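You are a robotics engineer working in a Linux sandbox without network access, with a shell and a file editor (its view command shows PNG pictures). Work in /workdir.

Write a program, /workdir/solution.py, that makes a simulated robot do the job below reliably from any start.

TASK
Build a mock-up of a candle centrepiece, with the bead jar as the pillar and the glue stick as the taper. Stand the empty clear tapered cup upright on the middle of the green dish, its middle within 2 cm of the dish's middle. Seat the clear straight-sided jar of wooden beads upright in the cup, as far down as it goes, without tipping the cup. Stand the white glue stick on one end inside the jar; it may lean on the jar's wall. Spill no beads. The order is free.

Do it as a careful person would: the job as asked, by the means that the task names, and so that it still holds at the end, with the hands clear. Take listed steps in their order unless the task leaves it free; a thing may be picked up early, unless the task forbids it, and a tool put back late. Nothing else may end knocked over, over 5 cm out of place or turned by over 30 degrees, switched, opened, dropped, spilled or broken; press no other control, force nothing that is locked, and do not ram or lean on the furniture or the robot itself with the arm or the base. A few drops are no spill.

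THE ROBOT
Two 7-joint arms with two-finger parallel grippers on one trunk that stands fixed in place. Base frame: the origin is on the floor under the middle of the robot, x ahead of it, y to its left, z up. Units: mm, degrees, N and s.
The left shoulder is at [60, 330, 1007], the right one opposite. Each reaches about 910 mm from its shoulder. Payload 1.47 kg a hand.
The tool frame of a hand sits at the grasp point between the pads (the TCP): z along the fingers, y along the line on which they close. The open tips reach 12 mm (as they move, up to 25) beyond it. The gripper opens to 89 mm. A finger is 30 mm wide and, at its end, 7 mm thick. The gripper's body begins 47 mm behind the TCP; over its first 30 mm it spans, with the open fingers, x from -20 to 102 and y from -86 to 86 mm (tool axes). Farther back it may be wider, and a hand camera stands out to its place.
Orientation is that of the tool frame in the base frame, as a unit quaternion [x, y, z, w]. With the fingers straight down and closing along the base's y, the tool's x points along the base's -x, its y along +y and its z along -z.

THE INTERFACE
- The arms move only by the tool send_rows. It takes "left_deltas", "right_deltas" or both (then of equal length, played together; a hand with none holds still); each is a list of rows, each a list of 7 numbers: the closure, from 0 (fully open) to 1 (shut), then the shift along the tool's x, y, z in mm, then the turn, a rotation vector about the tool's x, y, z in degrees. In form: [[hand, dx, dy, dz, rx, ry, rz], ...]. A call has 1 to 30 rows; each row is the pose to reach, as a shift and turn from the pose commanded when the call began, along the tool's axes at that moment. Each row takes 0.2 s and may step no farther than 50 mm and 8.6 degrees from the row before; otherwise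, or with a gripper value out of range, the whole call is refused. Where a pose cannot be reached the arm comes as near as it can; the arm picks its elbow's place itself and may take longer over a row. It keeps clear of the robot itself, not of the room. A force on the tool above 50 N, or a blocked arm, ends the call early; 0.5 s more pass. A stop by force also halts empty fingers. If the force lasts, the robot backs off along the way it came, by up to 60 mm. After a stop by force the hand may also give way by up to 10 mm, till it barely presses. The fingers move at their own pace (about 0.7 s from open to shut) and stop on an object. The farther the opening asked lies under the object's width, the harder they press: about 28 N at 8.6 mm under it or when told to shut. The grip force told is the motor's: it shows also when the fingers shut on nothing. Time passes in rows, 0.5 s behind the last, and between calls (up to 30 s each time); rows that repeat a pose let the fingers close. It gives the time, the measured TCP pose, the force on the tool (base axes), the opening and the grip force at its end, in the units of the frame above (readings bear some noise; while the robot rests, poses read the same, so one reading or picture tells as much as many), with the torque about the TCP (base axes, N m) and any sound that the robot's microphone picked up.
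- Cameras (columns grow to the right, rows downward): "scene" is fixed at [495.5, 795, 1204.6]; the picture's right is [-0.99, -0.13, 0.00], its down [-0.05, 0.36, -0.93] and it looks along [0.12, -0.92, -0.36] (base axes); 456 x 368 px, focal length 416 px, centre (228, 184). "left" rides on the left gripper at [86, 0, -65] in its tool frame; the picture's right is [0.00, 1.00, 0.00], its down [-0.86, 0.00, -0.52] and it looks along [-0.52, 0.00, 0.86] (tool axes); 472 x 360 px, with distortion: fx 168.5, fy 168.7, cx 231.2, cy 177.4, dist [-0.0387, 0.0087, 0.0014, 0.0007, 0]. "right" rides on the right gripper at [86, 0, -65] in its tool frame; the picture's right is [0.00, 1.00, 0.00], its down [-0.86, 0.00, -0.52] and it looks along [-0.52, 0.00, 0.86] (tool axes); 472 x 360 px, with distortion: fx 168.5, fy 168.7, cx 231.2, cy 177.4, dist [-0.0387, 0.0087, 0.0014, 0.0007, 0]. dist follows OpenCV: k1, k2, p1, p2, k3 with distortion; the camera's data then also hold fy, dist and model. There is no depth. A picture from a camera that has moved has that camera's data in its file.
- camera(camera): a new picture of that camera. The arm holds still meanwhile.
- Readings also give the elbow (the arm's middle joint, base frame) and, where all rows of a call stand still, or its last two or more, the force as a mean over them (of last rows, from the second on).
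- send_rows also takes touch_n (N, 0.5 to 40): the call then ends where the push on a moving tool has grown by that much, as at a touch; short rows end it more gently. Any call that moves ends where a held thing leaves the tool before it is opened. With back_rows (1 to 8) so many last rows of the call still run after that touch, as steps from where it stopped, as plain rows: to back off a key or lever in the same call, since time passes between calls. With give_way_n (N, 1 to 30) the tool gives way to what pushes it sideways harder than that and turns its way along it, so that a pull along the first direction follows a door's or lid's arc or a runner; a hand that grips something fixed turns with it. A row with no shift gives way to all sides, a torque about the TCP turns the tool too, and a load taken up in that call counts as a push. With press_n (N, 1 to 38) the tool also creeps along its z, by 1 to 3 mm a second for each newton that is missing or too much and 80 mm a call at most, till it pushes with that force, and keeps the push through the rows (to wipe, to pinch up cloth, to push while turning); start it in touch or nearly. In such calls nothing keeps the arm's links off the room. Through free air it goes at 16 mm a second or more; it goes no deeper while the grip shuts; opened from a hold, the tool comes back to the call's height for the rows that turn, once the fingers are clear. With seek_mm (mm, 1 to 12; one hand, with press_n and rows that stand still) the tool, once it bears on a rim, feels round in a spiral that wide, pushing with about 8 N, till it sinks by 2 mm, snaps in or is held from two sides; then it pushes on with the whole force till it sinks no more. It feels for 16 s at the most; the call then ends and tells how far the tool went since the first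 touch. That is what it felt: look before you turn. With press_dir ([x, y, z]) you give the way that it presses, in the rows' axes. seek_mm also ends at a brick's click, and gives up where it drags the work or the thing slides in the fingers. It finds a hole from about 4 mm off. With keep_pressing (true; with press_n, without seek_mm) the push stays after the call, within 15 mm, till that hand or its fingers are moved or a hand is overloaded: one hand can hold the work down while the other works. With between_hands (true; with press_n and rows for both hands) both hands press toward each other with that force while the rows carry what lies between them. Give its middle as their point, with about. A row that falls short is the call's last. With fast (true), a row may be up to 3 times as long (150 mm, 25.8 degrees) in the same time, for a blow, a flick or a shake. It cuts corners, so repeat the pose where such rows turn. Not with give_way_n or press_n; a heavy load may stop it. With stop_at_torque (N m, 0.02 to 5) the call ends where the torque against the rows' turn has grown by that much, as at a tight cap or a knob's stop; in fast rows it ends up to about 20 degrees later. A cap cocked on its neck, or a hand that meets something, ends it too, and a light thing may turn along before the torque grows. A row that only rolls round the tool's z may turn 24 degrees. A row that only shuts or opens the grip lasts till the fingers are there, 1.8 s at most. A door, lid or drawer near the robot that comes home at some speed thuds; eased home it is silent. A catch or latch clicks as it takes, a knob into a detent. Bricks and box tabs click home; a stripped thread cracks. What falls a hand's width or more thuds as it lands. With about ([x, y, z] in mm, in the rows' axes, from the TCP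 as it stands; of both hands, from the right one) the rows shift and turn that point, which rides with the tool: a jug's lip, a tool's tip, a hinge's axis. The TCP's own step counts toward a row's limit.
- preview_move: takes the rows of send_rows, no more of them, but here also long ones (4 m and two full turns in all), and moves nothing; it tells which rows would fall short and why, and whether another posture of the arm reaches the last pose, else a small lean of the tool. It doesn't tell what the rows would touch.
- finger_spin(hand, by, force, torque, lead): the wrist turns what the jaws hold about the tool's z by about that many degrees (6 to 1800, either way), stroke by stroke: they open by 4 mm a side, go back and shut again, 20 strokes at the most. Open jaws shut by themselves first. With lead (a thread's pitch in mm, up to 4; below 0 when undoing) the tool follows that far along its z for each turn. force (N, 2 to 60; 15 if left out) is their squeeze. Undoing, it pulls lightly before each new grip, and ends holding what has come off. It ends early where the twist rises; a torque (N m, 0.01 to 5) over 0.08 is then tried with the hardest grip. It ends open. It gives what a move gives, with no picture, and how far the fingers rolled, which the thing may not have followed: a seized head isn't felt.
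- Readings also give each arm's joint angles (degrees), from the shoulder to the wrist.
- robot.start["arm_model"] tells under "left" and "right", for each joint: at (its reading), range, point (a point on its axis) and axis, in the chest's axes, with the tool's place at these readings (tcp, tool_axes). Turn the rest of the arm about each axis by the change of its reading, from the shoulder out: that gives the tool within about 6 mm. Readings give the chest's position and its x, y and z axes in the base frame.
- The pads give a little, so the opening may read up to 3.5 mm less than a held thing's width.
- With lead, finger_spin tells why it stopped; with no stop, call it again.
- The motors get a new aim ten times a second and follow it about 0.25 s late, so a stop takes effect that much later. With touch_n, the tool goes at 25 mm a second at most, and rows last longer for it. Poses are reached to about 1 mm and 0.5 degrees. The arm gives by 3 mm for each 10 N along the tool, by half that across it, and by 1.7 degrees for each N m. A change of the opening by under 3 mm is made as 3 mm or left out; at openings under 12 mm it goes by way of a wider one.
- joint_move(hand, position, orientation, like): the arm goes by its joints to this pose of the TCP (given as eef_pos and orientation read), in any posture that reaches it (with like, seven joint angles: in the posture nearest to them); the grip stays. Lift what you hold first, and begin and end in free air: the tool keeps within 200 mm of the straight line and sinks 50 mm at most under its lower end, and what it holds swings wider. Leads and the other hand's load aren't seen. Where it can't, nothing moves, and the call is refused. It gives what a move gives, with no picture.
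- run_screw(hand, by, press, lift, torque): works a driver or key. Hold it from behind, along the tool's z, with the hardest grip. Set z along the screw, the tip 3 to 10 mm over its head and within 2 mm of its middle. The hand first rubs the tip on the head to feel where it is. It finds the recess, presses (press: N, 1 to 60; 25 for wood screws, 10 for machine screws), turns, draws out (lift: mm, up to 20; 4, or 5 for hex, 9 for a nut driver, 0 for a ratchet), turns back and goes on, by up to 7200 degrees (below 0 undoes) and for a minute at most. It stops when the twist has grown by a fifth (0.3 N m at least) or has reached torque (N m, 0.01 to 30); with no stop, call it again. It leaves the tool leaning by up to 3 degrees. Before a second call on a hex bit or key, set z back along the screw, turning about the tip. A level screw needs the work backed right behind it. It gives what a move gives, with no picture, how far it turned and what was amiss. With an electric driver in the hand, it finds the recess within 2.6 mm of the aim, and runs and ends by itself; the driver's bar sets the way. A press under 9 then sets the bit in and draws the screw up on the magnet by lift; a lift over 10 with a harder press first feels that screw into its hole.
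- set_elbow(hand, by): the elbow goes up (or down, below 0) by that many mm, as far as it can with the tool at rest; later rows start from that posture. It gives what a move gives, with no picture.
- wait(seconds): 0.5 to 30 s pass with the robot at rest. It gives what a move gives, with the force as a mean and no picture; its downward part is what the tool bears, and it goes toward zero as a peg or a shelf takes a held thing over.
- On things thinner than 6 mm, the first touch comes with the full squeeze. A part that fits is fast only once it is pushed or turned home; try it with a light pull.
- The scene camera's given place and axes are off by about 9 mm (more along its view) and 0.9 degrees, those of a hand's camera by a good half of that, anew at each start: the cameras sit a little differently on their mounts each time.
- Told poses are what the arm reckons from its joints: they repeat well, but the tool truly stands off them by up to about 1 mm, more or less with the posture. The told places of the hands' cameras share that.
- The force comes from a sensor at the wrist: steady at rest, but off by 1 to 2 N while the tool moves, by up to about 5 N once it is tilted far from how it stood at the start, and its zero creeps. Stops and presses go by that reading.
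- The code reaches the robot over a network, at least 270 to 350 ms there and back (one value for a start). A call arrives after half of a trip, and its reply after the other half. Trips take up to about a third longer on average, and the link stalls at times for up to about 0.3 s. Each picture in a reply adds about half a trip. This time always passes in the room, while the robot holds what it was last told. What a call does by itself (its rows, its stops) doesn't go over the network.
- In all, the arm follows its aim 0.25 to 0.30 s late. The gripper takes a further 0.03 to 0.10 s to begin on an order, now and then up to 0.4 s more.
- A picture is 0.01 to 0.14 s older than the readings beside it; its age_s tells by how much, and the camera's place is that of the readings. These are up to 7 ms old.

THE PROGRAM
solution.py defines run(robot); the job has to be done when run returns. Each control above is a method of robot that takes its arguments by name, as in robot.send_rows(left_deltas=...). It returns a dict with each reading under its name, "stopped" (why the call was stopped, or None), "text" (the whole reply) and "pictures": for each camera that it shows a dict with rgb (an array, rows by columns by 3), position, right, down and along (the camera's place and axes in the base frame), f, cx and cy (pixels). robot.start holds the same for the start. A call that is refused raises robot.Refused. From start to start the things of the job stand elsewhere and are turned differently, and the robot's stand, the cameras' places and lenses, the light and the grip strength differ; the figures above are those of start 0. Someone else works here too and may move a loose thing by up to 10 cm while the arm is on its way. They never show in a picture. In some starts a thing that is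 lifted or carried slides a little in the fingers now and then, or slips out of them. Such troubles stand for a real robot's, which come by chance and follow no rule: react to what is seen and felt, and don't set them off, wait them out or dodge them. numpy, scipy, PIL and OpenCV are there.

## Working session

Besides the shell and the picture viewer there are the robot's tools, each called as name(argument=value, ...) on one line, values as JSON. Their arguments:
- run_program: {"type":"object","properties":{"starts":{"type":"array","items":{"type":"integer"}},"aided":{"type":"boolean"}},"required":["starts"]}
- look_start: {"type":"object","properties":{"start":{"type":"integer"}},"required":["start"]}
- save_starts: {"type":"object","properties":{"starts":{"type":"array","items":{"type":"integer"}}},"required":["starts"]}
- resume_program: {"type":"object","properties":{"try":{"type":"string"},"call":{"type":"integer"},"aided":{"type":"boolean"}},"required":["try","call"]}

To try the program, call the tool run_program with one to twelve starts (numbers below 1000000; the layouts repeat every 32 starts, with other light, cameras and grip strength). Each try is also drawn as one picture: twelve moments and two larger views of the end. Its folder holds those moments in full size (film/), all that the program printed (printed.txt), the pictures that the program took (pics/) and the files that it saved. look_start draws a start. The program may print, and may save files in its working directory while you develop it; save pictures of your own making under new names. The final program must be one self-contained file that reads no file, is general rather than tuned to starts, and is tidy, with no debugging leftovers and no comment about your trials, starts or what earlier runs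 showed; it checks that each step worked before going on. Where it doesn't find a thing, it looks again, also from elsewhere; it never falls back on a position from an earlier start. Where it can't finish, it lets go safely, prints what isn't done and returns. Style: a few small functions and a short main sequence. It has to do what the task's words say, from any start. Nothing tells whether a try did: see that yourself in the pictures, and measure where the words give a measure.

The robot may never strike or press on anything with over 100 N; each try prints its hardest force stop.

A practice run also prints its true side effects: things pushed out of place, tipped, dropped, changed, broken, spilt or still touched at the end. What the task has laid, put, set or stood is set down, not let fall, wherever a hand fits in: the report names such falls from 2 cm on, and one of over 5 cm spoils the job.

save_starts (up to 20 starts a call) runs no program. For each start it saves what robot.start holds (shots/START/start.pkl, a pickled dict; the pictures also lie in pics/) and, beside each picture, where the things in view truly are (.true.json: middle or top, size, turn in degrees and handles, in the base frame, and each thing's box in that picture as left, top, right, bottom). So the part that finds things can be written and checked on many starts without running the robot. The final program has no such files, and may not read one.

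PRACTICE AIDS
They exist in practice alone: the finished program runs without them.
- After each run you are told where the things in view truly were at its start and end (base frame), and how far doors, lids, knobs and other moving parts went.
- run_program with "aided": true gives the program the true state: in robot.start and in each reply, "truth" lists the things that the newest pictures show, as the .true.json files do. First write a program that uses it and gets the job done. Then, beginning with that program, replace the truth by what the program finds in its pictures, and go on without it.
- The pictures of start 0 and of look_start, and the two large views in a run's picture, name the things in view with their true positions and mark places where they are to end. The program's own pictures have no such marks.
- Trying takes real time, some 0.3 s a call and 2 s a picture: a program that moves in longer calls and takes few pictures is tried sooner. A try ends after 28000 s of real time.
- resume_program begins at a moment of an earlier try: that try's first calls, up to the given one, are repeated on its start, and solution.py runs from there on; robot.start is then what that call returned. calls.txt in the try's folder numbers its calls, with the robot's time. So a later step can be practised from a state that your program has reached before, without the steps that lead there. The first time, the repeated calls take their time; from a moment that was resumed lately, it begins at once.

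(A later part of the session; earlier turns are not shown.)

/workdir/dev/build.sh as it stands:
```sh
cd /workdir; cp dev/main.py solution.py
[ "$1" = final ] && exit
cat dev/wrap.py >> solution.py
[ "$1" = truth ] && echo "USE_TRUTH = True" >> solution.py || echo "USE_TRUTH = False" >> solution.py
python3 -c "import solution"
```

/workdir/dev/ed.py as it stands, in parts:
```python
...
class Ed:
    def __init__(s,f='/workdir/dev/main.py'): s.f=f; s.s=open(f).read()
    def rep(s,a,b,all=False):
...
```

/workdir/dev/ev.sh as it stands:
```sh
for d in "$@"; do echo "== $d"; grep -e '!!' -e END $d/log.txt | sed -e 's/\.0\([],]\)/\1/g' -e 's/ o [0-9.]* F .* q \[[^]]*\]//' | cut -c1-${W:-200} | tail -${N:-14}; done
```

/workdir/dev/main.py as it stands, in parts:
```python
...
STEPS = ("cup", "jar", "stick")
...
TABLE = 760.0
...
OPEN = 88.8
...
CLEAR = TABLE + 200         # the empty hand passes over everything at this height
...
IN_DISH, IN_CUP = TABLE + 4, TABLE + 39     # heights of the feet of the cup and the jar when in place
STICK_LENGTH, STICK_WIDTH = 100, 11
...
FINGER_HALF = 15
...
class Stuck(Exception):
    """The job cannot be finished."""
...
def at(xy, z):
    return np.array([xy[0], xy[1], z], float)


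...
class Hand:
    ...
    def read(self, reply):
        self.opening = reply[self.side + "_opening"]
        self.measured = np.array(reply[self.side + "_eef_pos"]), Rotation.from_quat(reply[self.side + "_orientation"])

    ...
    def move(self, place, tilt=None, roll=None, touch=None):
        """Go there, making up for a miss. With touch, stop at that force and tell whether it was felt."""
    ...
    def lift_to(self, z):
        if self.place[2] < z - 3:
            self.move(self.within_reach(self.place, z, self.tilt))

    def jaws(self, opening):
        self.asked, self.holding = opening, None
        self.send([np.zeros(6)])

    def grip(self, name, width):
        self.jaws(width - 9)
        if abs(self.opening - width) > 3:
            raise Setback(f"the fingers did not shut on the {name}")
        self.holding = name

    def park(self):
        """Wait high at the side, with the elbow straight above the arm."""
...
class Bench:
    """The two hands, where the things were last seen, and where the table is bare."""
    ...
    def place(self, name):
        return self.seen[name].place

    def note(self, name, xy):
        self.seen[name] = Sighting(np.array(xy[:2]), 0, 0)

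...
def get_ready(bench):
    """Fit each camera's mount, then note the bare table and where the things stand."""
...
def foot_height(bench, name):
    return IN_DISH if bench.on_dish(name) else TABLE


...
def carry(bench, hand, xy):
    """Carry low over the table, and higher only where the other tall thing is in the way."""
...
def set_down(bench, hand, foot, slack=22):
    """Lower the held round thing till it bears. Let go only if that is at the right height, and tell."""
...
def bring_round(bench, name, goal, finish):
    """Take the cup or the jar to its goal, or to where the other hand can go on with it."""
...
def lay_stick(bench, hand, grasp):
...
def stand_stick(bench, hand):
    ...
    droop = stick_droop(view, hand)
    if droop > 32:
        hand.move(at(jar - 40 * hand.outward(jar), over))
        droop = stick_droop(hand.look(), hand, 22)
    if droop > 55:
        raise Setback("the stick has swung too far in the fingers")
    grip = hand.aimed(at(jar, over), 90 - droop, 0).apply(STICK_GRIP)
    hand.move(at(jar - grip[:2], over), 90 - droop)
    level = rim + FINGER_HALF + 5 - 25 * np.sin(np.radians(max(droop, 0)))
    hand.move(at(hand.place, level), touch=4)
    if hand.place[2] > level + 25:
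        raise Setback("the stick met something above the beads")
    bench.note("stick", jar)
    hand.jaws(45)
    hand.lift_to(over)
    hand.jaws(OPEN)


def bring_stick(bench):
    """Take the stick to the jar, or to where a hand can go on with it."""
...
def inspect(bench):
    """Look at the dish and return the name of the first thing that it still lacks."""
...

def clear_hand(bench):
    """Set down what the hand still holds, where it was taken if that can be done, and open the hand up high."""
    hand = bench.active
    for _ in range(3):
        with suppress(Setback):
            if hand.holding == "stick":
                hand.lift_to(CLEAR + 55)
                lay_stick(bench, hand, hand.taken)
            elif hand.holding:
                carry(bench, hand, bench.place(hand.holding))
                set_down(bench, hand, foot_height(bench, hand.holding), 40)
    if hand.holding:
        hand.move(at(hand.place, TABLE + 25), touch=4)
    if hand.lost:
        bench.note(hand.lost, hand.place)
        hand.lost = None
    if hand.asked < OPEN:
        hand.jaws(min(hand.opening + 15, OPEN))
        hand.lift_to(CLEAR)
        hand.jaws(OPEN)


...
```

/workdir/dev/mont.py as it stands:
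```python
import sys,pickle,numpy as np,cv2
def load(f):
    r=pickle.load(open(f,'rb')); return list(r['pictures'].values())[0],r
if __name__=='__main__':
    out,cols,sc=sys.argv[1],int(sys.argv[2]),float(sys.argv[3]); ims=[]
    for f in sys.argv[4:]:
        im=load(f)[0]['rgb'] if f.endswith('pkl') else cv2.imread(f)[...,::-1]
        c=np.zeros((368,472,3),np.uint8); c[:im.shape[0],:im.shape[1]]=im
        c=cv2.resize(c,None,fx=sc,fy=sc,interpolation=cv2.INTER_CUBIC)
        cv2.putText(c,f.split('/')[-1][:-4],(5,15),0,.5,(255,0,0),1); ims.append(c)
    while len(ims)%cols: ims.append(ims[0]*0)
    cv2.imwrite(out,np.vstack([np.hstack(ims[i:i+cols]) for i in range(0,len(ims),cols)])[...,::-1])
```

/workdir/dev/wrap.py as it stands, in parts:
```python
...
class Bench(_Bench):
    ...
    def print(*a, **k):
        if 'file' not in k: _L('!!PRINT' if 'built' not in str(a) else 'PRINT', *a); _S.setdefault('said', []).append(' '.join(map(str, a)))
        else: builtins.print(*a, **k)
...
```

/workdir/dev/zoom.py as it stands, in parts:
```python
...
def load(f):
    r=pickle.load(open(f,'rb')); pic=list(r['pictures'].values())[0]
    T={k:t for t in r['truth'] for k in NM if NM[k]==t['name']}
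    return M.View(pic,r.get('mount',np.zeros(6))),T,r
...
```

```bash
cd /workdir && python3 - <<'EOF'
p='dev/main.py'
s=open(p).read()
a=s[s.index('def clear_hand(bench):'):]
b='''def withdraw(bench):
    """Set down what the hand still holds, where it was taken if that can be done, then open the hand and park it."""
    hand = bench.active
    for _ in range(3):
        with suppress(Setback):
            if hand.holding == "stick":
                hand.lift_to(CLEAR + 55)
                lay_stick(bench, hand, hand.taken)
            elif hand.holding:
                carry(bench, hand, bench.place(hand.holding))
                set_down(bench, hand, foot_height(bench, hand.holding), 40)
    if hand.holding:
        hand.move(at(hand.place, TABLE + 25), touch=4)
    if hand.lost:
        bench.note(hand.lost, hand.place)
        hand.lost = None
    if hand.asked < OPEN:
        hand.jaws(min(hand.opening + 15, OPEN))
        hand.lift_to(CLEAR)
        hand.jaws(OPEN)
    hand.park()


def build(bench):
    """Do the next missing step till none is left. After a setback, begin afresh from the parked posture."""
    get_ready(bench)
    upset = False
    for _ in range(30):
        try:
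            if upset:
                withdraw(bench)
                upset = False
            bench.missing = inspect(bench)
            if bench.missing == "cup":
                bring_round(bench, "cup", "dish", cup_onto_dish)
            elif bench.missing == "jar":
                bring_round(bench, "jar", "cup", jar_into_cup)
            elif bench.missing == "stick":
                bring_stick(bench)
            else:
                return
        except Setback as setback:
            print(f"Trying again: {setback}.")
            upset = True
    raise Stuck("too many tries")


def run(robot):
    bench = Bench(robot)
    try:
        build(bench)
        print("The centrepiece is built.")
    except (Setback, Stuck, robot.Refused) as reason:
        print(f"Stopping: {reason}. Not in place: {', '.join(STEPS[STEPS.index(bench.missing):])}.")
    with suppress(Setback, robot.Refused):
        withdraw(bench)
'''
s=s.replace(a,b)
open(p,'w').write(s)
EOF
grep -n clear_hand dev/*.py dev/*.sh | grep -v main_0; cat runs/025_start116/calls.txt | awk '{printf "%s:%s:%s ", $1,$2,substr($4,1,3)}' | fold -w 200; echo; ls runs/025_start116/pics/*.png | tail -22 | xargs -n1 basename | tr '\n' ' '; python3 - <<'EOF'
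import glob,json
for f in sorted(glob.glob('/workdir/runs/025_start116/pics/*.json'))[-22:]:
    d=json.load(open(f)); print(f[-14:], d['position'], d['along'])
EOF
```

```text
1:5.7:sen 2:11.4:sen 3:12.9:joi 4:18.8:sen 5:24.5:sen 6:26.0:joi 7:29.5:sen 8:31.0:wai 9:31.4:cam 10:33.9:sen 11:34.2:cam 12:34.8:cam 13:35.4:cam 14:36.0:cam 15:40.3:sen 16:40.7:cam 17:41.2:cam 18:46.
7:sen 19:47.9:joi 20:51.4:sen 21:52.8:wai 22:53.2:cam 23:55.8:sen 24:56.1:cam 25:60.5:sen 26:60.8:cam 27:66.5:sen 28:66.8:cam 29:73.3:sen 30:74.4:joi 31:78.0:sen 32:78.4:cam 33:78.9:cam 34:79.4:cam 35
:81.5:sen 36:81.9:cam 37:85.6:sen 38:86.9:sen 39:88.4:sen 40:92.5:sen 41:92.9:cam 42:93.4:cam 43:94.0:cam 44:94.5:cam 45:97.8:sen 46:99.1:sen 47:100.6:sen 48:102.5:sen 49:104.7:sen 50:106.1:joi 51:108
.5:sen 52:108.9:cam 53:110.8:sen 54:111.2:cam 55:115.5:sen 56:115.9:cam 57:116.4:cam 58:117.0:cam 59:118.7:sen 60:119.1:cam 61:122.8:sen 62:124.3:sen 63:124.7:cam 64:126.4:sen 65:131.0:sen 66:132.6:se
n 67:135.2:sen 68:135.6:cam 69:136.9:sen 70:141.0:sen 71:142.3:sen 72:144.0:sen 73:145.4:sen 74:148.6:sen 75:153.5:joi 76:156.0:sen 77:156.4:cam 78:161.3:sen 79:161.7:cam 80:162.2:cam 81:162.8:cam 82:
163.4:cam 83:169.4:sen 84:174.3:sen 85:175.8:sen 86:177.9:sen 87:178.3:cam 88:181.3:sen 89:182.4:sen 90:183.9:sen 91:185.6:sen 92:191.2:sen 93:196.7:sen 94:199.0:sen 95:202.1:sen 96:202.4:cam 97:204.1
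:sen 98:204.5:cam 99:206.2:sen 100:211.5:sen 101:213.6:sen 102:219.7:sen 103:225.6:sen 104:235.7:sen 105:237.5:sen 106:238.8:sen 107:240.3:sen 108:242.2:sen 109:248.2:sen 110:253.9:sen 111:254.3:cam 1
12:254.8:cam 113:259.7:sen 114:260.2:cam 115:260.7:cam 116:261.3:cam 117:261.9:cam 118:268.2:sen 119:273.2:sen 120:274.6:sen 121:276.9:sen 122:277.2:cam 123:280.2:sen 124:281.3:sen 125:282.8:sen 126:2
84.4:sen 127:290.1:sen 128:295.7:sen 129:298.0:sen 130:300.9:sen 131:301.3:cam 132:303.5:sen 133:308.9:sen 134:310.4:sen 135:312.2:sen 136:313.6:sen 137:316.5:sen 138:317.0:cam 139:317.5:cam 140:320.1
:sen 141:321.5:joi 
076_left.png 079_left.png 083_left.png 089_left.png 100_left.png 103_left.png 104_left.png 105_left.png 106_left.png 112_left.png 123_left.png 125_left.png 142_left.png 143_left.png 145_left.png 146_left.png 147_left.png 148_left.png 154_left.png 165_left.png 173_left.png 174_left.png /076_left.json [700.7, -61.6, 1068.0] [0.2032, -0.13, -0.9704]
/079_left.json [700.4, -64.1, 997.5] [0.203, -0.13, -0.9705]
/083_left.json [737.9, -88.6, 953.2] [0.2072, -0.1243, -0.9703]
/089_left.json [622.3, 352.5, 1071.2] [0.2222, -0.0937, -0.9705]
/100_left.json [579.4, 353.4, 1067.1] [0.2383, 0.0112, -0.9711]
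/103_left.json [610.2, -175.4, 1038.2] [0.1737, -0.168, -0.9704]
/104_left.json [610.2, -175.3, 1038.3] [0.1737, -0.1681, -0.9704]
/105_left.json [610.2, -175.3, 1038.3] [0.1737, -0.168, -0.9704]
/106_left.json [610.2, -175.3, 1038.3] [0.1737, -0.168, -0.9704]
/112_left.json [572.9, -18.6, 870.4] [0.0171, -0.5158, -0.8565]
/123_left.json [580.8, 355.3, 1120.2] [0.5129, 0.0265, -0.858]
/125_left.json [551.3, 354.3, 1120.8] [0.5087, 0.0224, -0.8606]
/142_left.json [582.1, 352.7, 1066.4] [0.2311, 0.0096, -0.9728]
/143_left.json [582.1, 352.6, 1066.4] [0.2311, 0.0096, -0.9728]
/145_left.json [607.7, -178.5, 1036.0] [0.1708, -0.1594, -0.9724]
/146_left.json [607.7, -178.5, 1036.2] [0.1709, -0.1595, -0.9723]
/147_left.json [607.7, -178.4, 1036.2] [0.1709, -0.1595, -0.9723]
/148_left.json [607.7, -178.5, 1036.2] [0.1709, -0.1595, -0.9723]
/154_left.json [569.9, -22.3, 869.0] [0.0259, -0.5167, -0.8558]
/165_left.json [580.8, 355.8, 1121.2] [0.5116, 0.0233, -0.8589]
/173_left.json [581.1, 352.8, 1067.4] [0.2359, 0.0141, -0.9717]
/174_left.json [581.1, 352.8, 1067.3] [0.236, 0.0141, -0.9717]
```

```bash
cd /workdir && P=runs/025_start116/pics; python3 dev/mont.py /tmp/m.png 3 0.9 $P/112_left.png $P/123_left.png $P/125_left.png $P/154_left.png $P/165_left.png $P/174_left.png; ls runs/025_start116/film; python3 - <<'EOF'
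import sys,json,numpy as np,cv2,types
sys.path.insert(0,'/workdir/dev')
import main as M
from scipy.spatial.transform import Rotation as R
for n in ['123','125','165']:
    d=json.load(open(f'/workdir/runs/025_start116/pics/{n}_left.json'))
    d['rgb']=cv2.imread(f'/workdir/runs/025_start116/pics/{n}_left.png')[...,::-1].copy()
    for k in('position','right','down','along'): d[k]=np.array(d[k])
    print(n,d['position'])
EOF
```

```text
00_0s.png
01_19s.png
02_40s.png
03_60s.png
04_78s.png
05_98s.png
06_124s.png
07_149s.png
08_184s.png
09_226s.png
10_283s.png
11_322s.png
123 [ 580.8  355.3 1120.2]
125 [ 551.3  354.3 1120.8]
165 [ 580.8  355.8 1121.2]
```

View /tmp/m.png

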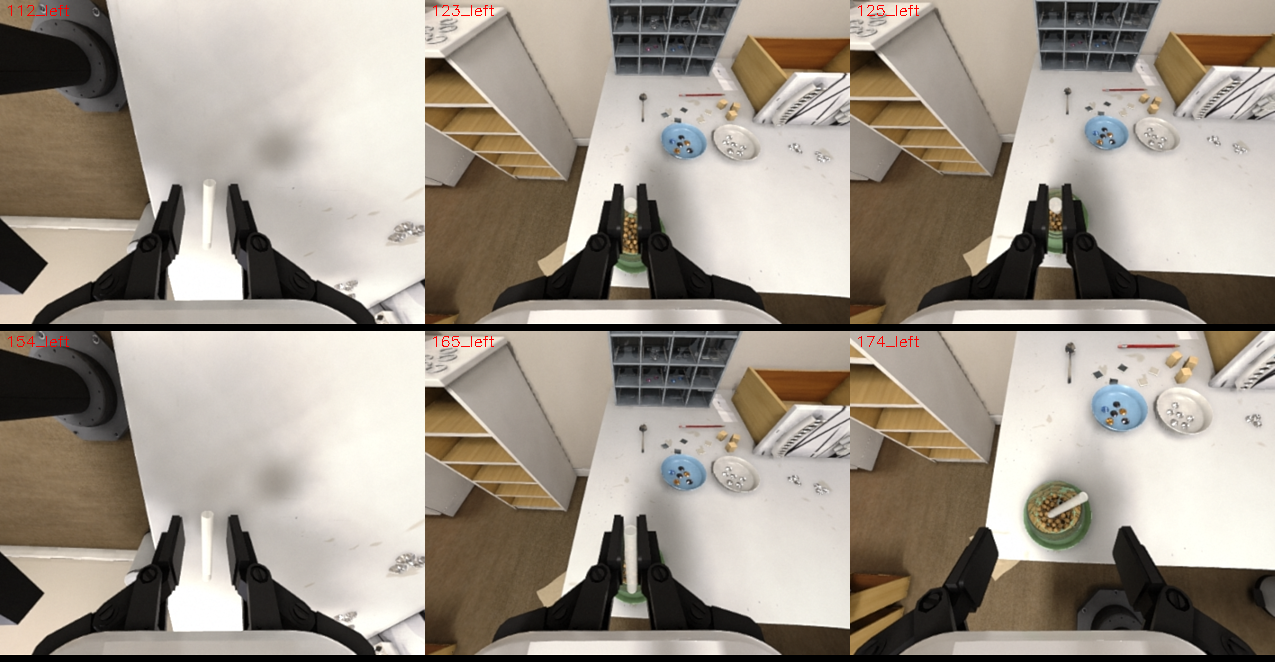

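```bash
cd /workdir && python3 - <<'EOF'
p='dev/main.py'
s=open(p).read()
a='''    level = rim + FINGER_HALF + 5 - 25 * np.sin(np.radians(max(droop, 0)))
    hand.move(at(hand.place, level), touch=4)
    if hand.place[2] > level + 25:
'''
b='''    lowest = rim + FINGER_HALF + 5 - 25 * np.sin(np.radians(max(droop, 0)))
    hand.move(at(hand.place, lowest), touch=4)
    if hand.place[2] + grip[2] - STICK_LENGTH > IN_CUP + 26:
'''
assert a in s
s=s.replace(a,b)
open(p,'w').write(s)
EOF
grep -h -A4 "droop" runs/02[0-3]_*/log.txt | grep -E "droop|stand_stick" | cut -c1-150 | awk '/droop/{d=$0; n=0; next} {n++; if(n==2) print d " || " $0}' | awk '$3>15' | cut -c1-200 | head -20
bash dev/build.sh dev
```

```text
 293.4     droop 20.0 true 18.9 len 41.1  ||  300.7 #141 l move/stand_stick/bring_stick [732.2 319.8 906.4] o 10.6 F [0.5, 1.0, 1.2] q [  9  38 -10 122  -3 -50   8] stopped in row 7 (left hand): 
 331.8     droop 35.0 true 0.1 len 48.7 !!WRONG ||  333.6 #155 pic 40_l_build.bring_stick.stand_stick
 451.9     droop 35.0 true -1.7 len 45.2 !!WRONG ||  453.7 #199 pic 47_l_build.bring_stick.stand_stick
 561.3     droop 35.0 true -2.0 len 40.5 !!WRONG ||  563.2 #242 pic 54_l_build.bring_stick.stand_stick
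 640.0     droop 35.0 true -2.7 len 37.1 !!WRONG ||  641.7 #269 pic 58_l_build.bring_stick.stand_stick
 719.0     droop 35.0 true -1.1 len 38.9 !!WRONG ||  720.8 #296 pic 62_l_build.bring_stick.stand_stick
 834.5     droop 35.0 true -2.5 len 38.9 !!WRONG ||  836.4 #340 pic 69_l_build.bring_stick.stand_stick
 914.2     droop 35.0 true -1.2 len 39.4 !!WRONG ||  916.0 #367 pic 73_l_build.bring_stick.stand_stick
 992.9     droop 35.0 true -0.9 len 40.6 !!WRONG ||  994.7 #394 pic 77_l_build.bring_stick.stand_stick
1071.7     droop 35.0 true 0.8 len 44.4 !!WRONG || 1073.5 #421 pic 81_l_build.bring_stick.stand_stick
1152.1     droop 35.0 true 0.7 len 38.9 !!WRONG || 1154.0 #448 pic 85_l_build.bring_stick.stand_stick
1230.7     droop 35.0 true 3.2 len 39.3 !!WRONG || 1232.5 #475 pic 89_l_build.bring_stick.stand_stick
 190.7     droop 27.0 true -179.7 len 23.3 !!WRONG ||  198.0 #83 r move/stand_stick/bring_stick [726.5 152.  896.1] o 10.7 F [-0.4, -0.5, 3.1] q [ 39  56 -10  78 -18 -19  24]  rel [20.  -0.3 19.9] til
 231.8     droop 20.0 true 19.1 len 41.6  ||  240.7 #117 r move/stand_stick/bring_stick [674.3 183.9 908.5] o 10.8 F [-0.3, -0.1, 2.0] q [ 53  56 -24  86 -14 -33  30] stopped in row 7 (right hand
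```

run_program(starts=[155,187,219,251,148,124,125,126,127,128,129,130], aided=true)

```text
start 155: the program ran to its end; ended at 430 s after 184 calls; force stops 0; side effects: none; picture: runs/029_start155/film.png
truly, at the start (base frame, mm): rinsing cup middle [626.0, 21.0, 805.0], turned 55.0 degrees; green dish middle [626.0, 317.0, 773.0], turned -80.0 degrees; bead jar middle [623.0, -364.0, 803.0], turned -90.0 degrees; glue stick middle [580.0, -200.0, 765.0], turned 0.0 degrees
truly, at the end (base frame, mm): rinsing cup middle [624.0, 318.0, 809.0], turned 82.0 degrees; green dish middle [626.0, 317.0, 773.0], turned -80.0 degrees; bead jar middle [624.0, 318.0, 842.0], turned -25.0 degrees; glue stick middle [612.0, 328.0, 858.0], turned -175.0 degrees
The centrepiece is built.

start 187: the program ran to its end; ended at 272 s after 116 calls; force stops 0; side effects: none; picture: runs/029_start187/film.png
truly, at the start (base frame, mm): rinsing cup middle [626.0, 21.0, 805.0], turned 55.0 degrees; green dish middle [626.0, 317.0, 773.0], turned -80.0 degrees; bead jar middle [623.0, -364.0, 803.0], turned -90.0 degrees; glue stick middle [580.0, -200.0, 765.0], turned 0.0 degrees
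truly, at the end (base frame, mm): rinsing cup middle [627.0, 320.0, 809.0], turned 82.0 degrees; green dish middle [626.0, 317.0, 773.0], turned -80.0 degrees; bead jar middle [626.0, 320.0, 843.0], turned -28.0 degrees; glue stick middle [636.0, 306.0, 859.0], turned -37.0 degrees
The centrepiece is built.

start 219: the program ran to its end; ended at 323 s after 138 calls; force stops 0; side effects: none; picture: runs/029_start219/film.png
truly, at the start (base frame, mm): rinsing cup middle [626.0, 21.0, 805.0], turned 55.0 degrees; green dish middle [626.0, 317.0, 773.0], turned -80.0 degrees; bead jar middle [623.0, -364.0, 803.0], turned -90.0 degrees; glue stick middle [580.0, -200.0, 765.0], turned 0.0 degrees
truly, at the end (base frame, mm): rinsing cup middle [629.0, 318.0, 809.0], turned 82.0 degrees; green dish middle [626.0, 317.0, 773.0], turned -80.0 degrees; bead jar middle [626.0, 319.0, 842.0], turned -27.0 degrees; glue stick middle [619.0, 334.0, 857.0], turned 132.0 degrees
The centrepiece is built.

start 251: the program ran to its end; ended at 375 s after 160 calls; force stops 0; side effects: none; picture: runs/029_start251/film.png
truly, at the start (base frame, mm): rinsing cup middle [626.0, 21.0, 805.0], turned 55.0 degrees; green dish middle [626.0, 317.0, 773.0], turned -80.0 degrees; bead jar middle [623.0, -364.0, 803.0], turned -90.0 degrees; glue stick middle [580.0, -200.0, 765.0], turned 0.0 degrees
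truly, at the end (base frame, mm): rinsing cup middle [630.0, 319.0, 809.0], turned 87.0 degrees; green dish middle [626.0, 317.0, 773.0], turned -80.0 degrees; bead jar middle [629.0, 320.0, 843.0], turned 2.0 degrees; glue stick middle [618.0, 329.0, 858.0], turned 164.0 degrees
The centrepiece is built.

start 148: the program ran to its end; ended at 278 s after 129 calls; force stops 0; side effects: none; picture: runs/029_start148/film.png
truly, at the start (base frame, mm): rinsing cup middle [632.0, 79.0, 805.0], turned -85.0 degrees; green dish middle [608.0, 356.0, 773.0], turned -20.0 degrees; bead jar middle [725.0, -80.0, 803.0], turned 71.0 degrees; glue stick middle [580.0, -150.0, 765.0], turned 0.0 degrees
truly, at the end (base frame, mm): rinsing cup middle [611.0, 356.0, 809.0], turned -58.0 degrees; green dish middle [608.0, 356.0, 773.0], turned -20.0 degrees; bead jar middle [611.0, 356.0, 843.0], turned 80.0 degrees; glue stick middle [613.0, 372.0, 858.0], turned 142.0 degrees
The centrepiece is built.

start 124: the program ran to its end; ended at 206 s after 88 calls; force stops 0; side effects: none; picture: runs/029_start124/film.png
truly, at the start (base frame, mm): rinsing cup middle [770.0, -112.0, 805.0], turned 46.0 degrees; green dish middle [702.0, 133.0, 773.0], turned 47.0 degrees; bead jar middle [669.0, -374.0, 803.0], turned -178.0 degrees; glue stick middle [680.0, -250.0, 765.0], turned 0.0 degrees
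truly, at the end (base frame, mm): rinsing cup middle [703.0, 134.0, 809.0], turned 64.0 degrees; green dish middle [702.0, 133.0, 773.0], turned 47.0 degrees; bead jar middle [703.0, 134.0, 843.0], turned -138.0 degrees; glue stick middle [690.0, 124.0, 859.0], turned 23.0 degrees
The centrepiece is built.

start 125: the program ran to its end; ended at 465 s after 212 calls; force stops 0; side effects: none; picture: runs/029_start125/film.png
truly, at the start (base frame, mm): rinsing cup middle [764.0, -159.0, 805.0], turned 81.0 degrees; green dish middle [748.0, 317.0, 773.0], turned 46.0 degrees; bead jar middle [685.0, -13.0, 803.0], turned -79.0 degrees; glue stick middle [680.0, -200.0, 765.0], turned 0.0 degrees
truly, at the end (base frame, mm): rinsing cup middle [748.0, 318.0, 809.0], turned 121.0 degrees; green dish middle [748.0, 317.0, 773.0], turned 46.0 degrees; bead jar middle [747.0, 319.0, 843.0], turned -65.0 degrees; glue stick middle [730.0, 322.0, 858.0], turned -105.0 degrees
The centrepiece is built.

start 126: the program ran to its end; ended at 706 s after 391 calls; force stops 0; side effects: none; picture: runs/029_start126/film.png
truly, at the start (base frame, mm): rinsing cup middle [785.0, 21.0, 805.0], turned -177.0 degrees; green dish middle [680.0, 265.0, 773.0], turned 79.0 degrees; bead jar middle [868.0, -117.0, 803.0], turned 141.0 degrees; glue stick middle [680.0, -200.0, 765.0], turned 0.0 degrees
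truly, at the end (base frame, mm): rinsing cup middle [685.0, 265.0, 809.0], turned -160.0 degrees; green dish middle [680.0, 265.0, 773.0], turned 79.0 degrees; bead jar middle [684.0, 263.0, 841.0], turned 151.0 degrees; glue stick middle [692.0, 248.0, 856.0], turned 94.0 degrees
The centrepiece is built.

start 127: the program ran to its end; ended at 330 s after 160 calls; force stops 0; side effects: none; picture: runs/029_start127/film.png
truly, at the start (base frame, mm): rinsing cup middle [742.0, 198.0, 805.0], turned 66.0 degrees; green dish middle [712.0, 330.0, 773.0], turned 3.0 degrees; bead jar middle [751.0, -344.0, 803.0], turned -168.0 degrees; glue stick middle [630.0, -200.0, 765.0], turned 0.0 degrees
truly, at the end (base frame, mm): rinsing cup middle [713.0, 331.0, 809.0], turned 78.0 degrees; green dish middle [712.0, 330.0, 773.0], turned 3.0 degrees; bead jar middle [713.0, 331.0, 843.0], turned -121.0 degrees; glue stick middle [696.0, 327.0, 859.0], turned 42.0 degrees
The centrepiece is built.

start 128: the program ran to its end; ended at 218 s after 99 calls; force stops 0; side effects: none; picture: runs/029_start128/film.png
truly, at the start (base frame, mm): rinsing cup middle [755.0, -150.0, 805.0], turned 82.0 degrees; green dish middle [683.0, 239.0, 773.0], turned -112.0 degrees; bead jar middle [737.0, -289.0, 803.0], turned 48.0 degrees; glue stick middle [630.0, -200.0, 765.0], turned 0.0 degrees
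truly, at the end (base frame, mm): rinsing cup middle [685.0, 240.0, 809.0], turned 108.0 degrees; green dish middle [683.0, 239.0, 773.0], turned -112.0 degrees; bead jar middle [685.0, 240.0, 843.0], turned 87.0 degrees; glue stick middle [683.0, 224.0, 859.0], turned 29.0 degrees
The centrepiece is built.

start 129: the program ran to its end; ended at 436 s after 208 calls; force stops 0; side effects: none; picture: runs/029_start129/film.png
truly, at the start (base frame, mm): rinsing cup middle [683.0, -75.0, 805.0], turned -84.0 degrees; green dish middle [776.0, 236.0, 773.0], turned 24.0 degrees; bead jar middle [870.0, -329.0, 803.0], turned -4.0 degrees; glue stick middle [680.0, -200.0, 765.0], turned 0.0 degrees
truly, at the end (base frame, mm): rinsing cup middle [778.0, 236.0, 809.0], turned -58.0 degrees; green dish middle [776.0, 236.0, 773.0], turned 24.0 degrees; bead jar middle [776.0, 236.0, 842.0], turned 40.0 degrees; glue stick middle [760.0, 231.0, 857.0], turned -137.0 degrees
The centrepiece is built.

start 130: the program ran to its end; ended at 219 s after 94 calls; force stops 0; side effects: none; picture: runs/029_start130/film.png
truly, at the start (base frame, mm): rinsing cup middle [655.0, 2.0, 805.0], turned 141.0 degrees; green dish middle [686.0, 205.0, 773.0], turned -90.0 degrees; bead jar middle [721.0, -144.0, 803.0], turned 126.0 degrees; glue stick middle [630.0, -200.0, 765.0], turned 0.0 degrees
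truly, at the end (base frame, mm): rinsing cup middle [684.0, 204.0, 809.0], turned 159.0 degrees; green dish middle [686.0, 205.0, 773.0], turned -90.0 degrees; bead jar middle [684.0, 204.0, 843.0], turned 125.0 degrees; glue stick middle [671.0, 192.0, 859.0], turned 63.0 degrees
The centrepiece is built.
```

```bash
cd /workdir; W=170 N=60 bash dev/ev.sh runs/029_start126; W=170 N=12 bash dev/ev.sh runs/029_start{155,187,219,251,148,124,125,127,128,129,130} | grep -v END
```

```text
== runs/029_start126
 140.5 #73 r move/carry/bring_round [720.1  -0.  892.6]  rel [-37.   -0.9  37.3] tilt 6 !!SLID jar [-7.5 -0.2  6.1]
 443.6 #227 l move/stand_stick/bring_stick [697.3  61.8 861.3] stopped in row 15 (left hand): the held thing left the tool; the comma rel [-32.8   2.7  97.3] tilt 90 !!SL
 443.6 !!PRINT Trying again: the stick slipped out of the fingers.
 482.1     find stick w140: None !!MISSED
 488.5     find stick w140: None !!MISSED
 493.1     find stick w140: None !!MISSED
 576.0     find stick w140: None !!MISSED
 582.1     find stick w140: None !!MISSED
 586.7     find stick w140: None !!MISSED
 619.7     find stick w140: None !!MISSED
 625.9     find stick w140: None !!MISSED
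 630.5     find stick w140: None !!MISSED
 678.8 #377 l move/stand_stick/bring_stick [732.9 104.  904.4]  rel [-38.2  -1.3  47.1] tilt 9 !!SLID stick [ 1.6 -2.  -0.2]
 688.2 #383 l move/stand_stick/bring_stick [ 670.9  265.7 1013.8]  rel [-40.8   0.5  48.2] tilt 2 !!SLID stick [-2.6  1.9  1.1]
 705.3 END {'cup': ([685, 265, 809], 0, [764, 854]), 'dish': ([680, 265, 773], 0, [760, 785]), 'jar': ([684, 263, 841], 4, [796, 887]), 'stick': ([692, 248, 856], 21, [80
== runs/029_start155
 242.7 #103 l move/stand_stick/bring_stick [ 586.7 -110.9  848.5] stopped in row 12 (left hand): the held thing left the tool; the comma rel [-48.3  -0.8  85.5] tilt 90 !
 242.7 !!PRINT Trying again: the stick slipped out of the fingers.
 298.1 #126 l move/stand_stick/bring_stick [613.4 -12.7 865. ] stopped in row 19 (left hand): the held thing left the tool; the comma rel [-28.   14.3 106.1] tilt 90 !!SL
 298.1 !!PRINT Trying again: the stick slipped out of the fingers.
 352.4 #150 l move/stand_stick/bring_stick [680.1 138.5 897.9] stopped in row 11 (left hand): the held thing left the tool; the comma rel [-75.   -2.8 110. ] tilt 90 !!SL
 352.4 !!PRINT Trying again: the stick slipped out of the fingers.
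 386.2     find stick w110: ([699.9, 126.2], 16, 0.8) err [9.9 3.2] !!WRONG
== runs/029_start187
== runs/029_start219
 192.6 #83 l move/set_down/jar_into_cup [625.5 319.9 888.8] stopped in row 4 (left hand): the force on the tool changed by as much rel [-32.    0.2  34.2] tilt 4 !!SLID j
 238.6 #102 l move/stand_stick/bring_stick [598.7 -63.5 858.2] stopped in row 17 (left hand): the held thing left the tool; the comma rel [-32.6   9.9  98. ] tilt 90 !!SL
 238.6 !!PRINT Trying again: the stick slipped out of the fingers.
== runs/029_start251
  79.1 !!MOVED cup [626, 21, 805] -> [647, -35, 805] tilt 0 yaw 55.0 57.0 move/look_over/pick_round
 135.3 !!PRINT Trying again: the jar slipped out of the fingers.
 293.6 #123 l move/stand_stick/bring_stick [617.7  -2.9 871. ] stopped in row 23 (left hand): the held thing left the tool; the comma rel [-38.7  17.9 113.9] tilt 90 !!SL
 293.6 !!PRINT Trying again: the stick slipped out of the fingers.
== runs/029_start148
 180.2 !!MOVED stick [580, -150, 765] -> [544, -200, 766] tilt 90 yaw 0.0 180.0 move/pick_stick/bring_stick
 180.2     find stick w110: None !!MISSED
 186.3 !!PRINT Trying again: the fingers did not shut on the stick.
 238.2 !!MOVED stick [544, -200, 766] -> [540, -200, 766] tilt 90 yaw 180.0 -178.0 jaws/grip/pick_stick
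== runs/029_start124
== runs/029_start125
 221.9     find stick w110: None !!MISSED
 242.8 #110 r move/lay_stick/bring_stick [685.  -46.2 789.3]  rel [-48.1  -0.3  24.4] tilt 90 !!SLID stick [ -7.5  -0.2 -24.1]
 294.3 #133 l move/stand_stick/bring_stick [705.9  82.2 859.4] stopped in row 14 (left hand): the held thing left the tool; the comma rel [-54.   -3.5  92.9] tilt 90 !!SL
 294.3 !!PRINT Trying again: the stick slipped out of the fingers.
 337.9 !!PRINT Trying again: the stick slipped out of the fingers.
 389.8 #178 l move/stand_stick/bring_stick [759.4 139.6 889.4] stopped in row 6 (left hand): the held thing left the tool; the comman rel [-70.7  -2.2 104.1] tilt 90 !!SL
 389.8 !!PRINT Trying again: the stick slipped out of the fingers.
== runs/029_start127
 229.2     find stick w110: None !!MISSED
== runs/029_start128
 174.6     find stick w110: None !!MISSED
== runs/029_start129
 161.6 #75 r move/set_down/bring_round [720.1   0.1 850.7] stopped in row 3 (right hand): the force on the tool changed by as muc rel [-33.1  -0.   32.9] tilt 3 !!SLID ja
 206.7 #103 l move/set_down/jar_into_cup [777.7 235.8 890.3] stopped in row 4 (left hand): the force on the tool changed by as much rel [-32.5  -0.1  34.4] tilt 2 !!SLID 
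 252.2 !!MOVED stick [680, -200, 765] -> [632, -253, 766] tilt 90 yaw 0.0 180.0 move/pick_stick/bring_stick
 252.2     find stick w110: None !!MISSED
 258.1 !!PRINT Trying again: the fingers did not shut on the stick.
 286.0     find stick w140: None !!MISSED
 290.9     find stick w140: ([632, -275.2], 90, 0.82) err [ -0.  -22.2] !!WRONG
 293.6     find stick w140: None !!MISSED
 296.4     find stick w140: None !!MISSED
 333.1     find stick w110: None !!MISSED
 413.2 #197 l move/lift_to/stand_stick [ 753.4   92.2 1013.8]  rel [-45.4  -0.1  20.8] tilt 44 !!SLID stick [ 2.4 -0.8  1.4]
== runs/029_start130
```

```bash
cd /workdir && grep -E "find|pic|PRINT" runs/029_start126/log.txt | awk '$1>200 && $1<670' | cut -c1-130 | grep -v " pic " | head -90; ls runs/029_start126/*.pkl | xargs -n1 basename | sed 's/.pkl//' | awk -F_ '{printf "%s_%s_%s ", $1,$2,substr($3,length($3)-5)}' | fold -w 200
```

```text
 214.2     find dish w140: ([681.5, 263.8], 0, 0.77) err [ 1.5 -1.2]
 214.2     find jar in cup w30: ([685.0, 264.2], 0, 0.72) err [ 0.  -0.8]
 217.3     find stick w140: None
 221.8     find stick w140: None
 224.6     find stick w140: None
 228.2     find stick w210: None
 232.2     find stick w210: ([509.8, 354.1], 77, 0.72) err [-170.2  554.1] wrong
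 236.3     find stick w140: None
 240.4     find stick w140: None
 243.1     find stick w140: None
 246.9     find stick w210: None
 251.5     find stick w210: ([841.2, 36.5], 160, 0.51) err [161.2 236.5] wrong
 256.3     find stick w210: None
 260.2     find stick w210: None
 264.4     find stick w210: None
 275.5     find stick w210: None missed
 287.4     find stick w210: None
 291.3     find stick w210: None
 301.5     find stick w210: None missed
 314.1     find stick w210: None
 318.8     find stick w210: None
 328.3     find stick w210: ([681.6, -205.2], 87, 0.68) err [ 1.6 -5.2]
 334.7     find stick w140: ([678.6, -201.2], 91, 0.98) err [-1.4 -1.2]
 346.6     find stick w140: ([677.7, -200.2], 91, 1.0) err [-2.3 -0.2]
 356.4 #187 r move/pick_stick/bring_stick [ 677.8 -154.4  959.4] o 88.8 F [-0.1, -0.9, 0.5] q [ -4  40  33  68 -21  78 -65]  
 357.9 #188 r jaws/pick_stick/bring_stick [ 677.7 -154.3  959.3] o 34.4 F [-0.1, -0.8, 0.5] q [ -4  40  33  68 -21  78 -65]  
 360.1 #189 r move/pick_stick/bring_stick [ 676.4 -154.3  804. ] o 34.4 F [-0.3, -0.7, 0.6] q [ -4  48  29  80 -25  58 -62]  
 360.1     find stick w110: ([679.8, -204.2], 91, 0.7) err [-0.2 -4.2]
 364.7 #193 r move/pick_stick/bring_stick [ 677.2 -154.7  784.8] o 34.4 F [-0.1, -0.9, 1.5] q [ -4  49  28  81 -25  56 -61] stoppe
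 365.8 #194 r move/pick_stick/bring_stick [ 676.4 -153.8  785.6] o 34.4 F [-0.2, -1.0, 0.3] q [ -4  49  28  81 -25  56 -61]  
 367.4 #195 r jaws/grip/pick_stick [ 676.4 -154.   785.6] o 10.8 F [-0.3, -0.8, 0.3] q [ -4  49  28  82 -25  56 -61]  
 369.1 #196 r move/lift_to/pick_stick [ 676.5 -153.9  840.6] o 10.8 F [-0.1, -0.9, 0.4] q [ -5  44  30  80 -23  62 -62]  rel [-46.
 398.7     find dish w140: ([682.1, 265.4], 0, 0.71) err [2.1 0.4]
 398.7     find jar in cup w30: ([684.8, 264.5], 0, 0.72) err [-0.2 -0.5]
 403.6     find stick w140: ([683.0, -4.1], 90, 0.85) err [-1.  -0.1]
 417.6     find stick w140: ([681.0, -4.1], 90, 1.02) err [-3.  -0.1]
 424.0 #218 l move/pick_stick/bring_stick [691.8  13.9 946.2] o 88.8 F [-0.8, -0.5, 0.2] q [26 33  1 83 -1 43 60]  
 428.5 #219 l move/pick_stick/bring_stick [680.8  42.3 960. ] o 88.8 F [-0.7, -0.4, 0.0] q [ 29  51  -9  43   7  86 112]  
 430.0 #220 l jaws/pick_stick/bring_stick [680.7  42.2 960.1] o 33.6 F [-0.7, -0.4, 0.0] q [ 29  51  -9  43   7  86 112]  
 432.2 #221 l move/pick_stick/bring_stick [680.8  41.1 805. ] o 33.6 F [-1.0, -0.3, 0.1] q [ 30  54  -8  63   8  63 111]  
 432.2     find stick w110: ([684.0, -5.1], 90, 1.01) err [-0.  -1.1]
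 435.6 #223 l move/pick_stick/bring_stick [680.7  41.7 784.2] o 34.0 F [-1.2, -0.8, 0.6] q [ 30  56  -8  64   8  61 111] stopped i
 436.7 #224 l move/pick_stick/bring_stick [680.7  41.8 785. ] o 33.6 F [-1.2, -0.8, 0.1] q [ 30  56  -8  64   8  61 111]  
 438.1 #225 l jaws/grip/pick_stick [681.1  42.  785.2] o 10.8 F [-1.2, -0.2, -0.1] q [ 30  56  -8  63   8  61 111]  
 439.8 #226 l move/lift_to/pick_stick [681.2  42.1 840.1] o 10.8 F [-1.1, -0.4, -0.4] q [ 30  52  -9  61   8  68 111]  rel [-46.  
 443.6 !!PRINT Trying again: the stick slipped out of the fingers.
 459.2     find dish w140: ([681.5, 262.9], 0, 0.77) err [ 1.5 -2.1]
 459.2     find jar in cup w30: ([685.0, 263.6], 0, 0.74) err [ 0.  -1.4]
 462.5     find stick w140: ([701.5, 24.1], 68, 0.99) err [-1.5  0.1]
 465.4     find stick w140: ([702.4, 23.7], 67, 1.01) err [-0.6 -0.3]
 482.1     find stick w140: None !!MISSED
 488.5     find stick w140: None !!MISSED
 493.1     find stick w140: None !!MISSED
 497.8     find stick w210: None missed
 510.8     find stick w210: ([702.0, 22.3], 66, 0.92) err [-1.  -1.7]
 522.8     find stick w140: ([702.6, 24.2], 68, 0.78) err [-0.4  0.2]
 531.3 #279 r move/pick_stick/bring_stick [696.3   5.4 945.9] o 88.4 F [0.3, -1.1, -0.1] q [28 35 -1 80  1 42 69]  
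 536.4 #280 r move/pick_stick/bring_stick [671.  -24.7 960. ] o 88.4 F [-0.1, -0.5, 0.3] q [ 32  52 -12  42  10  87 135]  
 537.9 #281 r jaws/pick_stick/bring_stick [670.9 -24.6 959.9] o 34.4 F [0.0, -0.5, 0.3] q [ 32  52 -12  42  10  87 135]  
 540.2 #282 r move/pick_stick/bring_stick [683.8 -18.  804.7] o 34.4 F [-0.4, -0.6, 0.2] q [ 32  59 -12  55  11  67 134]  
 540.2     find stick w110: ([703.4, 26.0], 65, 1.02) err [0.4 2. ]
 545.4 #287 r move/pick_stick/bring_stick [684.6 -18.3 784.8] o 34.4 F [-0.5, -0.8, 1.0] q [ 32  60 -12  56  11  65 134] stopped i
 546.5 #288 r move/pick_stick/bring_stick [684.4 -18.  785.8] o 34.4 F [-0.4, -0.6, 0.2] q [ 32  60 -12  56  11  65 134]  
 548.0 #289 r jaws/grip/pick_stick [685.3 -18.7 786.1] o 10.8 F [-0.3, -0.6, 0.2] q [ 32  60 -12  55  11  65 134]  
 549.5 #290 r move/lift_to/pick_stick [685.9 -19.  840.3] o 10.8 F [-0.1, -0.6, -0.3] q [ 32  57 -12  52  11  72 134]  rel [-47.1 
 571.0     find dish w140: ([681.0, 264.7], 0, 0.72) err [ 1.  -0.3]
 571.0     find jar in cup w30: ([684.9, 264.2], 0, 0.72) err [-0.1 -0.8]
 576.0     find stick w140: None !!MISSED
 582.1     find stick w140: None !!MISSED
 586.7     find stick w140: None !!MISSED
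 591.3     find stick w210: None missed
 597.1     find stick w210: None missed
 602.8     find stick w210: ([883.5, -153.7], 51, 0.51) err [ 199.5 -150.7] wrong
 608.2     find stick w210: ([682.3, -52.6], 90, 0.59) err [ -1.7 -49.6] wrong
 613.7     find stick w140: ([683.2, -1.5], 91, 0.66) err [-0.8  1.5]
 619.7     find stick w140: None !!MISSED
 625.9     find stick w140: None !!MISSED
 630.5     find stick w140: None !!MISSED
 642.8     find stick w210: ([683.2, -4.1], 91, 1.02) err [-0.8 -1.1]
 647.4     find stick w140: ([681.2, -3.1], 89, 1.0) err [-2.8 -0.1]
 653.5 #367 l move/pick_stick/bring_stick [692.1  14.4 946.1] o 88.8 F [-0.7, -0.1, -0.2] q [31 33 -6 83  4 43 57]  
 658.0 #368 l move/pick_stick/bring_stick [681.1  43.6 960.5] o 88.8 F [-1.0, 0.0, -0.5] q [ 31  51 -14  43  11  86 110]  
 659.5 #369 l jaws/pick_stick/bring_stick [681.2  43.8 960.5] o 34.4 F [-0.9, 0.0, -0.6] q [ 30  51 -14  43  11  86 110]  
 661.7 #370 l move/pick_stick/bring_stick [681.5  43.2 804.8] o 34.4 F [-0.5, -0.3, -0.3] q [ 32  55 -13  63  12  64 108]  
 661.7     find stick w110: ([684.2, -3.1], 90, 1.02) err [ 0.2 -0.1]
 665.1 #372 l move/pick_stick/bring_stick [682.1  42.8 784. ] o 34.4 F [-1.1, 0.3, 0.7] q [ 32  57 -13  63  12  62 108] stopped in
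 666.2 #373 l move/pick_stick/bring_stick [682.2  42.7 784.9] o 34.4 F [-0.9, -0.3, -0.3] q [ 32  56 -13  63  12  62 108]  
 667.7 #374 l jaws/grip/pick_stick [682.3  42.8 784.9] o 10.8 F [-0.5, -0.4, -0.2] q [ 32  57 -13  63  12  62 108]  
 669.4 #375 l move/lift_to/pick_stick [682.1  43.2 840.1] o 10.8 F [-0.8, -0.3, -0.3] q [ 32  52 -13  61  12  68 108]  rel [-39.9 
01_l_ld.get 02_l_ld.get 03_l_ld.get 04_r_ld.get 05_r_ld.get 06_r_ld.get 07_r_ld.get 08_r_ld.get 09_r_ld.get 100_r_bring 101_r_follow 102_r_follow 103_r_follow 104_r_follow 105_r_follow 106_r_follow 10
7_r_follow 108_r_follow 109_r_follow 10_r_ld.get 110_r_follow 111_r_follow 112_r_follow 113_r_bring 114_r_bring 115_r_bring 116_r_bring 117_l_bring 118_r_follow 119_r_follow 11_r_ld.get 120_r_follow 1
21_r_follow 122_r_.bring 123_r_.bring 124_r_.bring 125_r_.bring 126_r_follow 127_r_follow 128_r_follow 129_r_follow 12_r_ld.get 130_r_follow 131_r_follow 132_r_follow 133_r_follow 134_r_follow 135_r_f
ollow 136_r_follow 137_r_follow 138_r_follow 139_r_follow 13_r_ld.get 140_r_follow 141_r_follow 142_r_bring 143_r_bring 144_r_bring 145_r_bring 146_r_bring 147_r_bring 148_r_bring 149_r_bring 14_r_fol
low 150_r_bring 151_r_bring 152_r_bring 153_r_bring 154_r_bring 155_r_bring 156_r_bring 157_r_bring 158_r_follow 159_r_follow 15_r_follow 160_r_follow 161_r_follow 162_r_follow 163_r_follow 164_r_foll
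ow 165_r_follow 166_r_follow 167_r_follow 168_r_follow 169_r_follow 16_r_follow 170_r_follow 171_r_follow 172_r_follow 173_r_follow 174_l_bring 175_l_follow 176_l_.bring 177_l_.bring 178_l_.bring 179_
l_follow 17_r_follow 18_l_follow 19_l_bring 20_l_.bring 21_l_follow 22_l_nspect 23_r_bring 24_r_bring 25_r_bring 26_r_bring 27_r_follow 28_r_follow 29_r_follow 30_r_follow 31_r_bring 32_r_follow 33_r_
nspect 34_r_nspect 35_r_nspect 36_r_nspect 37_l_follow 38_l_bring 39_l_.bring 40_l_.bring 41_l_follow 42_l_follow 43_l_follow 44_l_follow 45_l_bring 46_l_bring 47_l_follow 48_l_follow 49_l_follow 50_l
_bring 51_l_bring 52_l_bring 53_l_bring 54_l_bring 55_r_bring 56_r_bring 57_r_bring 58_r_bring 59_l_bring 60_l_bring 61_r_bring 62_r_bring 63_r_bring 64_r_bring 65_l_bring 66_l_bring 67_r_bring 68_r_b
ring 69_r_bring 70_r_bring 71_r_follow 72_r_follow 73_r_follow 74_r_follow 75_r_bring 76_r_bring 77_r_bring 78_r_bring 79_r_follow 80_r_follow 81_r_follow 82_r_follow 83_r_.bring 84_r_.bring 85_r_.bri
ng 86_r_follow 87_r_follow 88_r_follow 89_r_follow 90_r_follow 91_r_follow 92_l_follow 93_l_.bring 94_l_follow 95_l_follow 96_l_follow 97_r_bring 98_r_bring 99_r_bring 
```

```bash
cd /workdir/runs/029_start126 && ls 10[1-9]_* 11[0-2]_* | head -3; python3 ../../dev/mont.py /tmp/m.png 4 0.66 101_*.pkl 105_*.pkl 109_*.pkl 113_*.pkl 117_*.pkl 118_*.pkl 122_*.pkl 130_*.pkl 134_*.pkl 138_*.pkl 174_*.pkl 175_*.pkl
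```

```text
101_r_locate.follow.pkl
102_r_locate.follow.pkl
103_r_locate.follow.pkl
```

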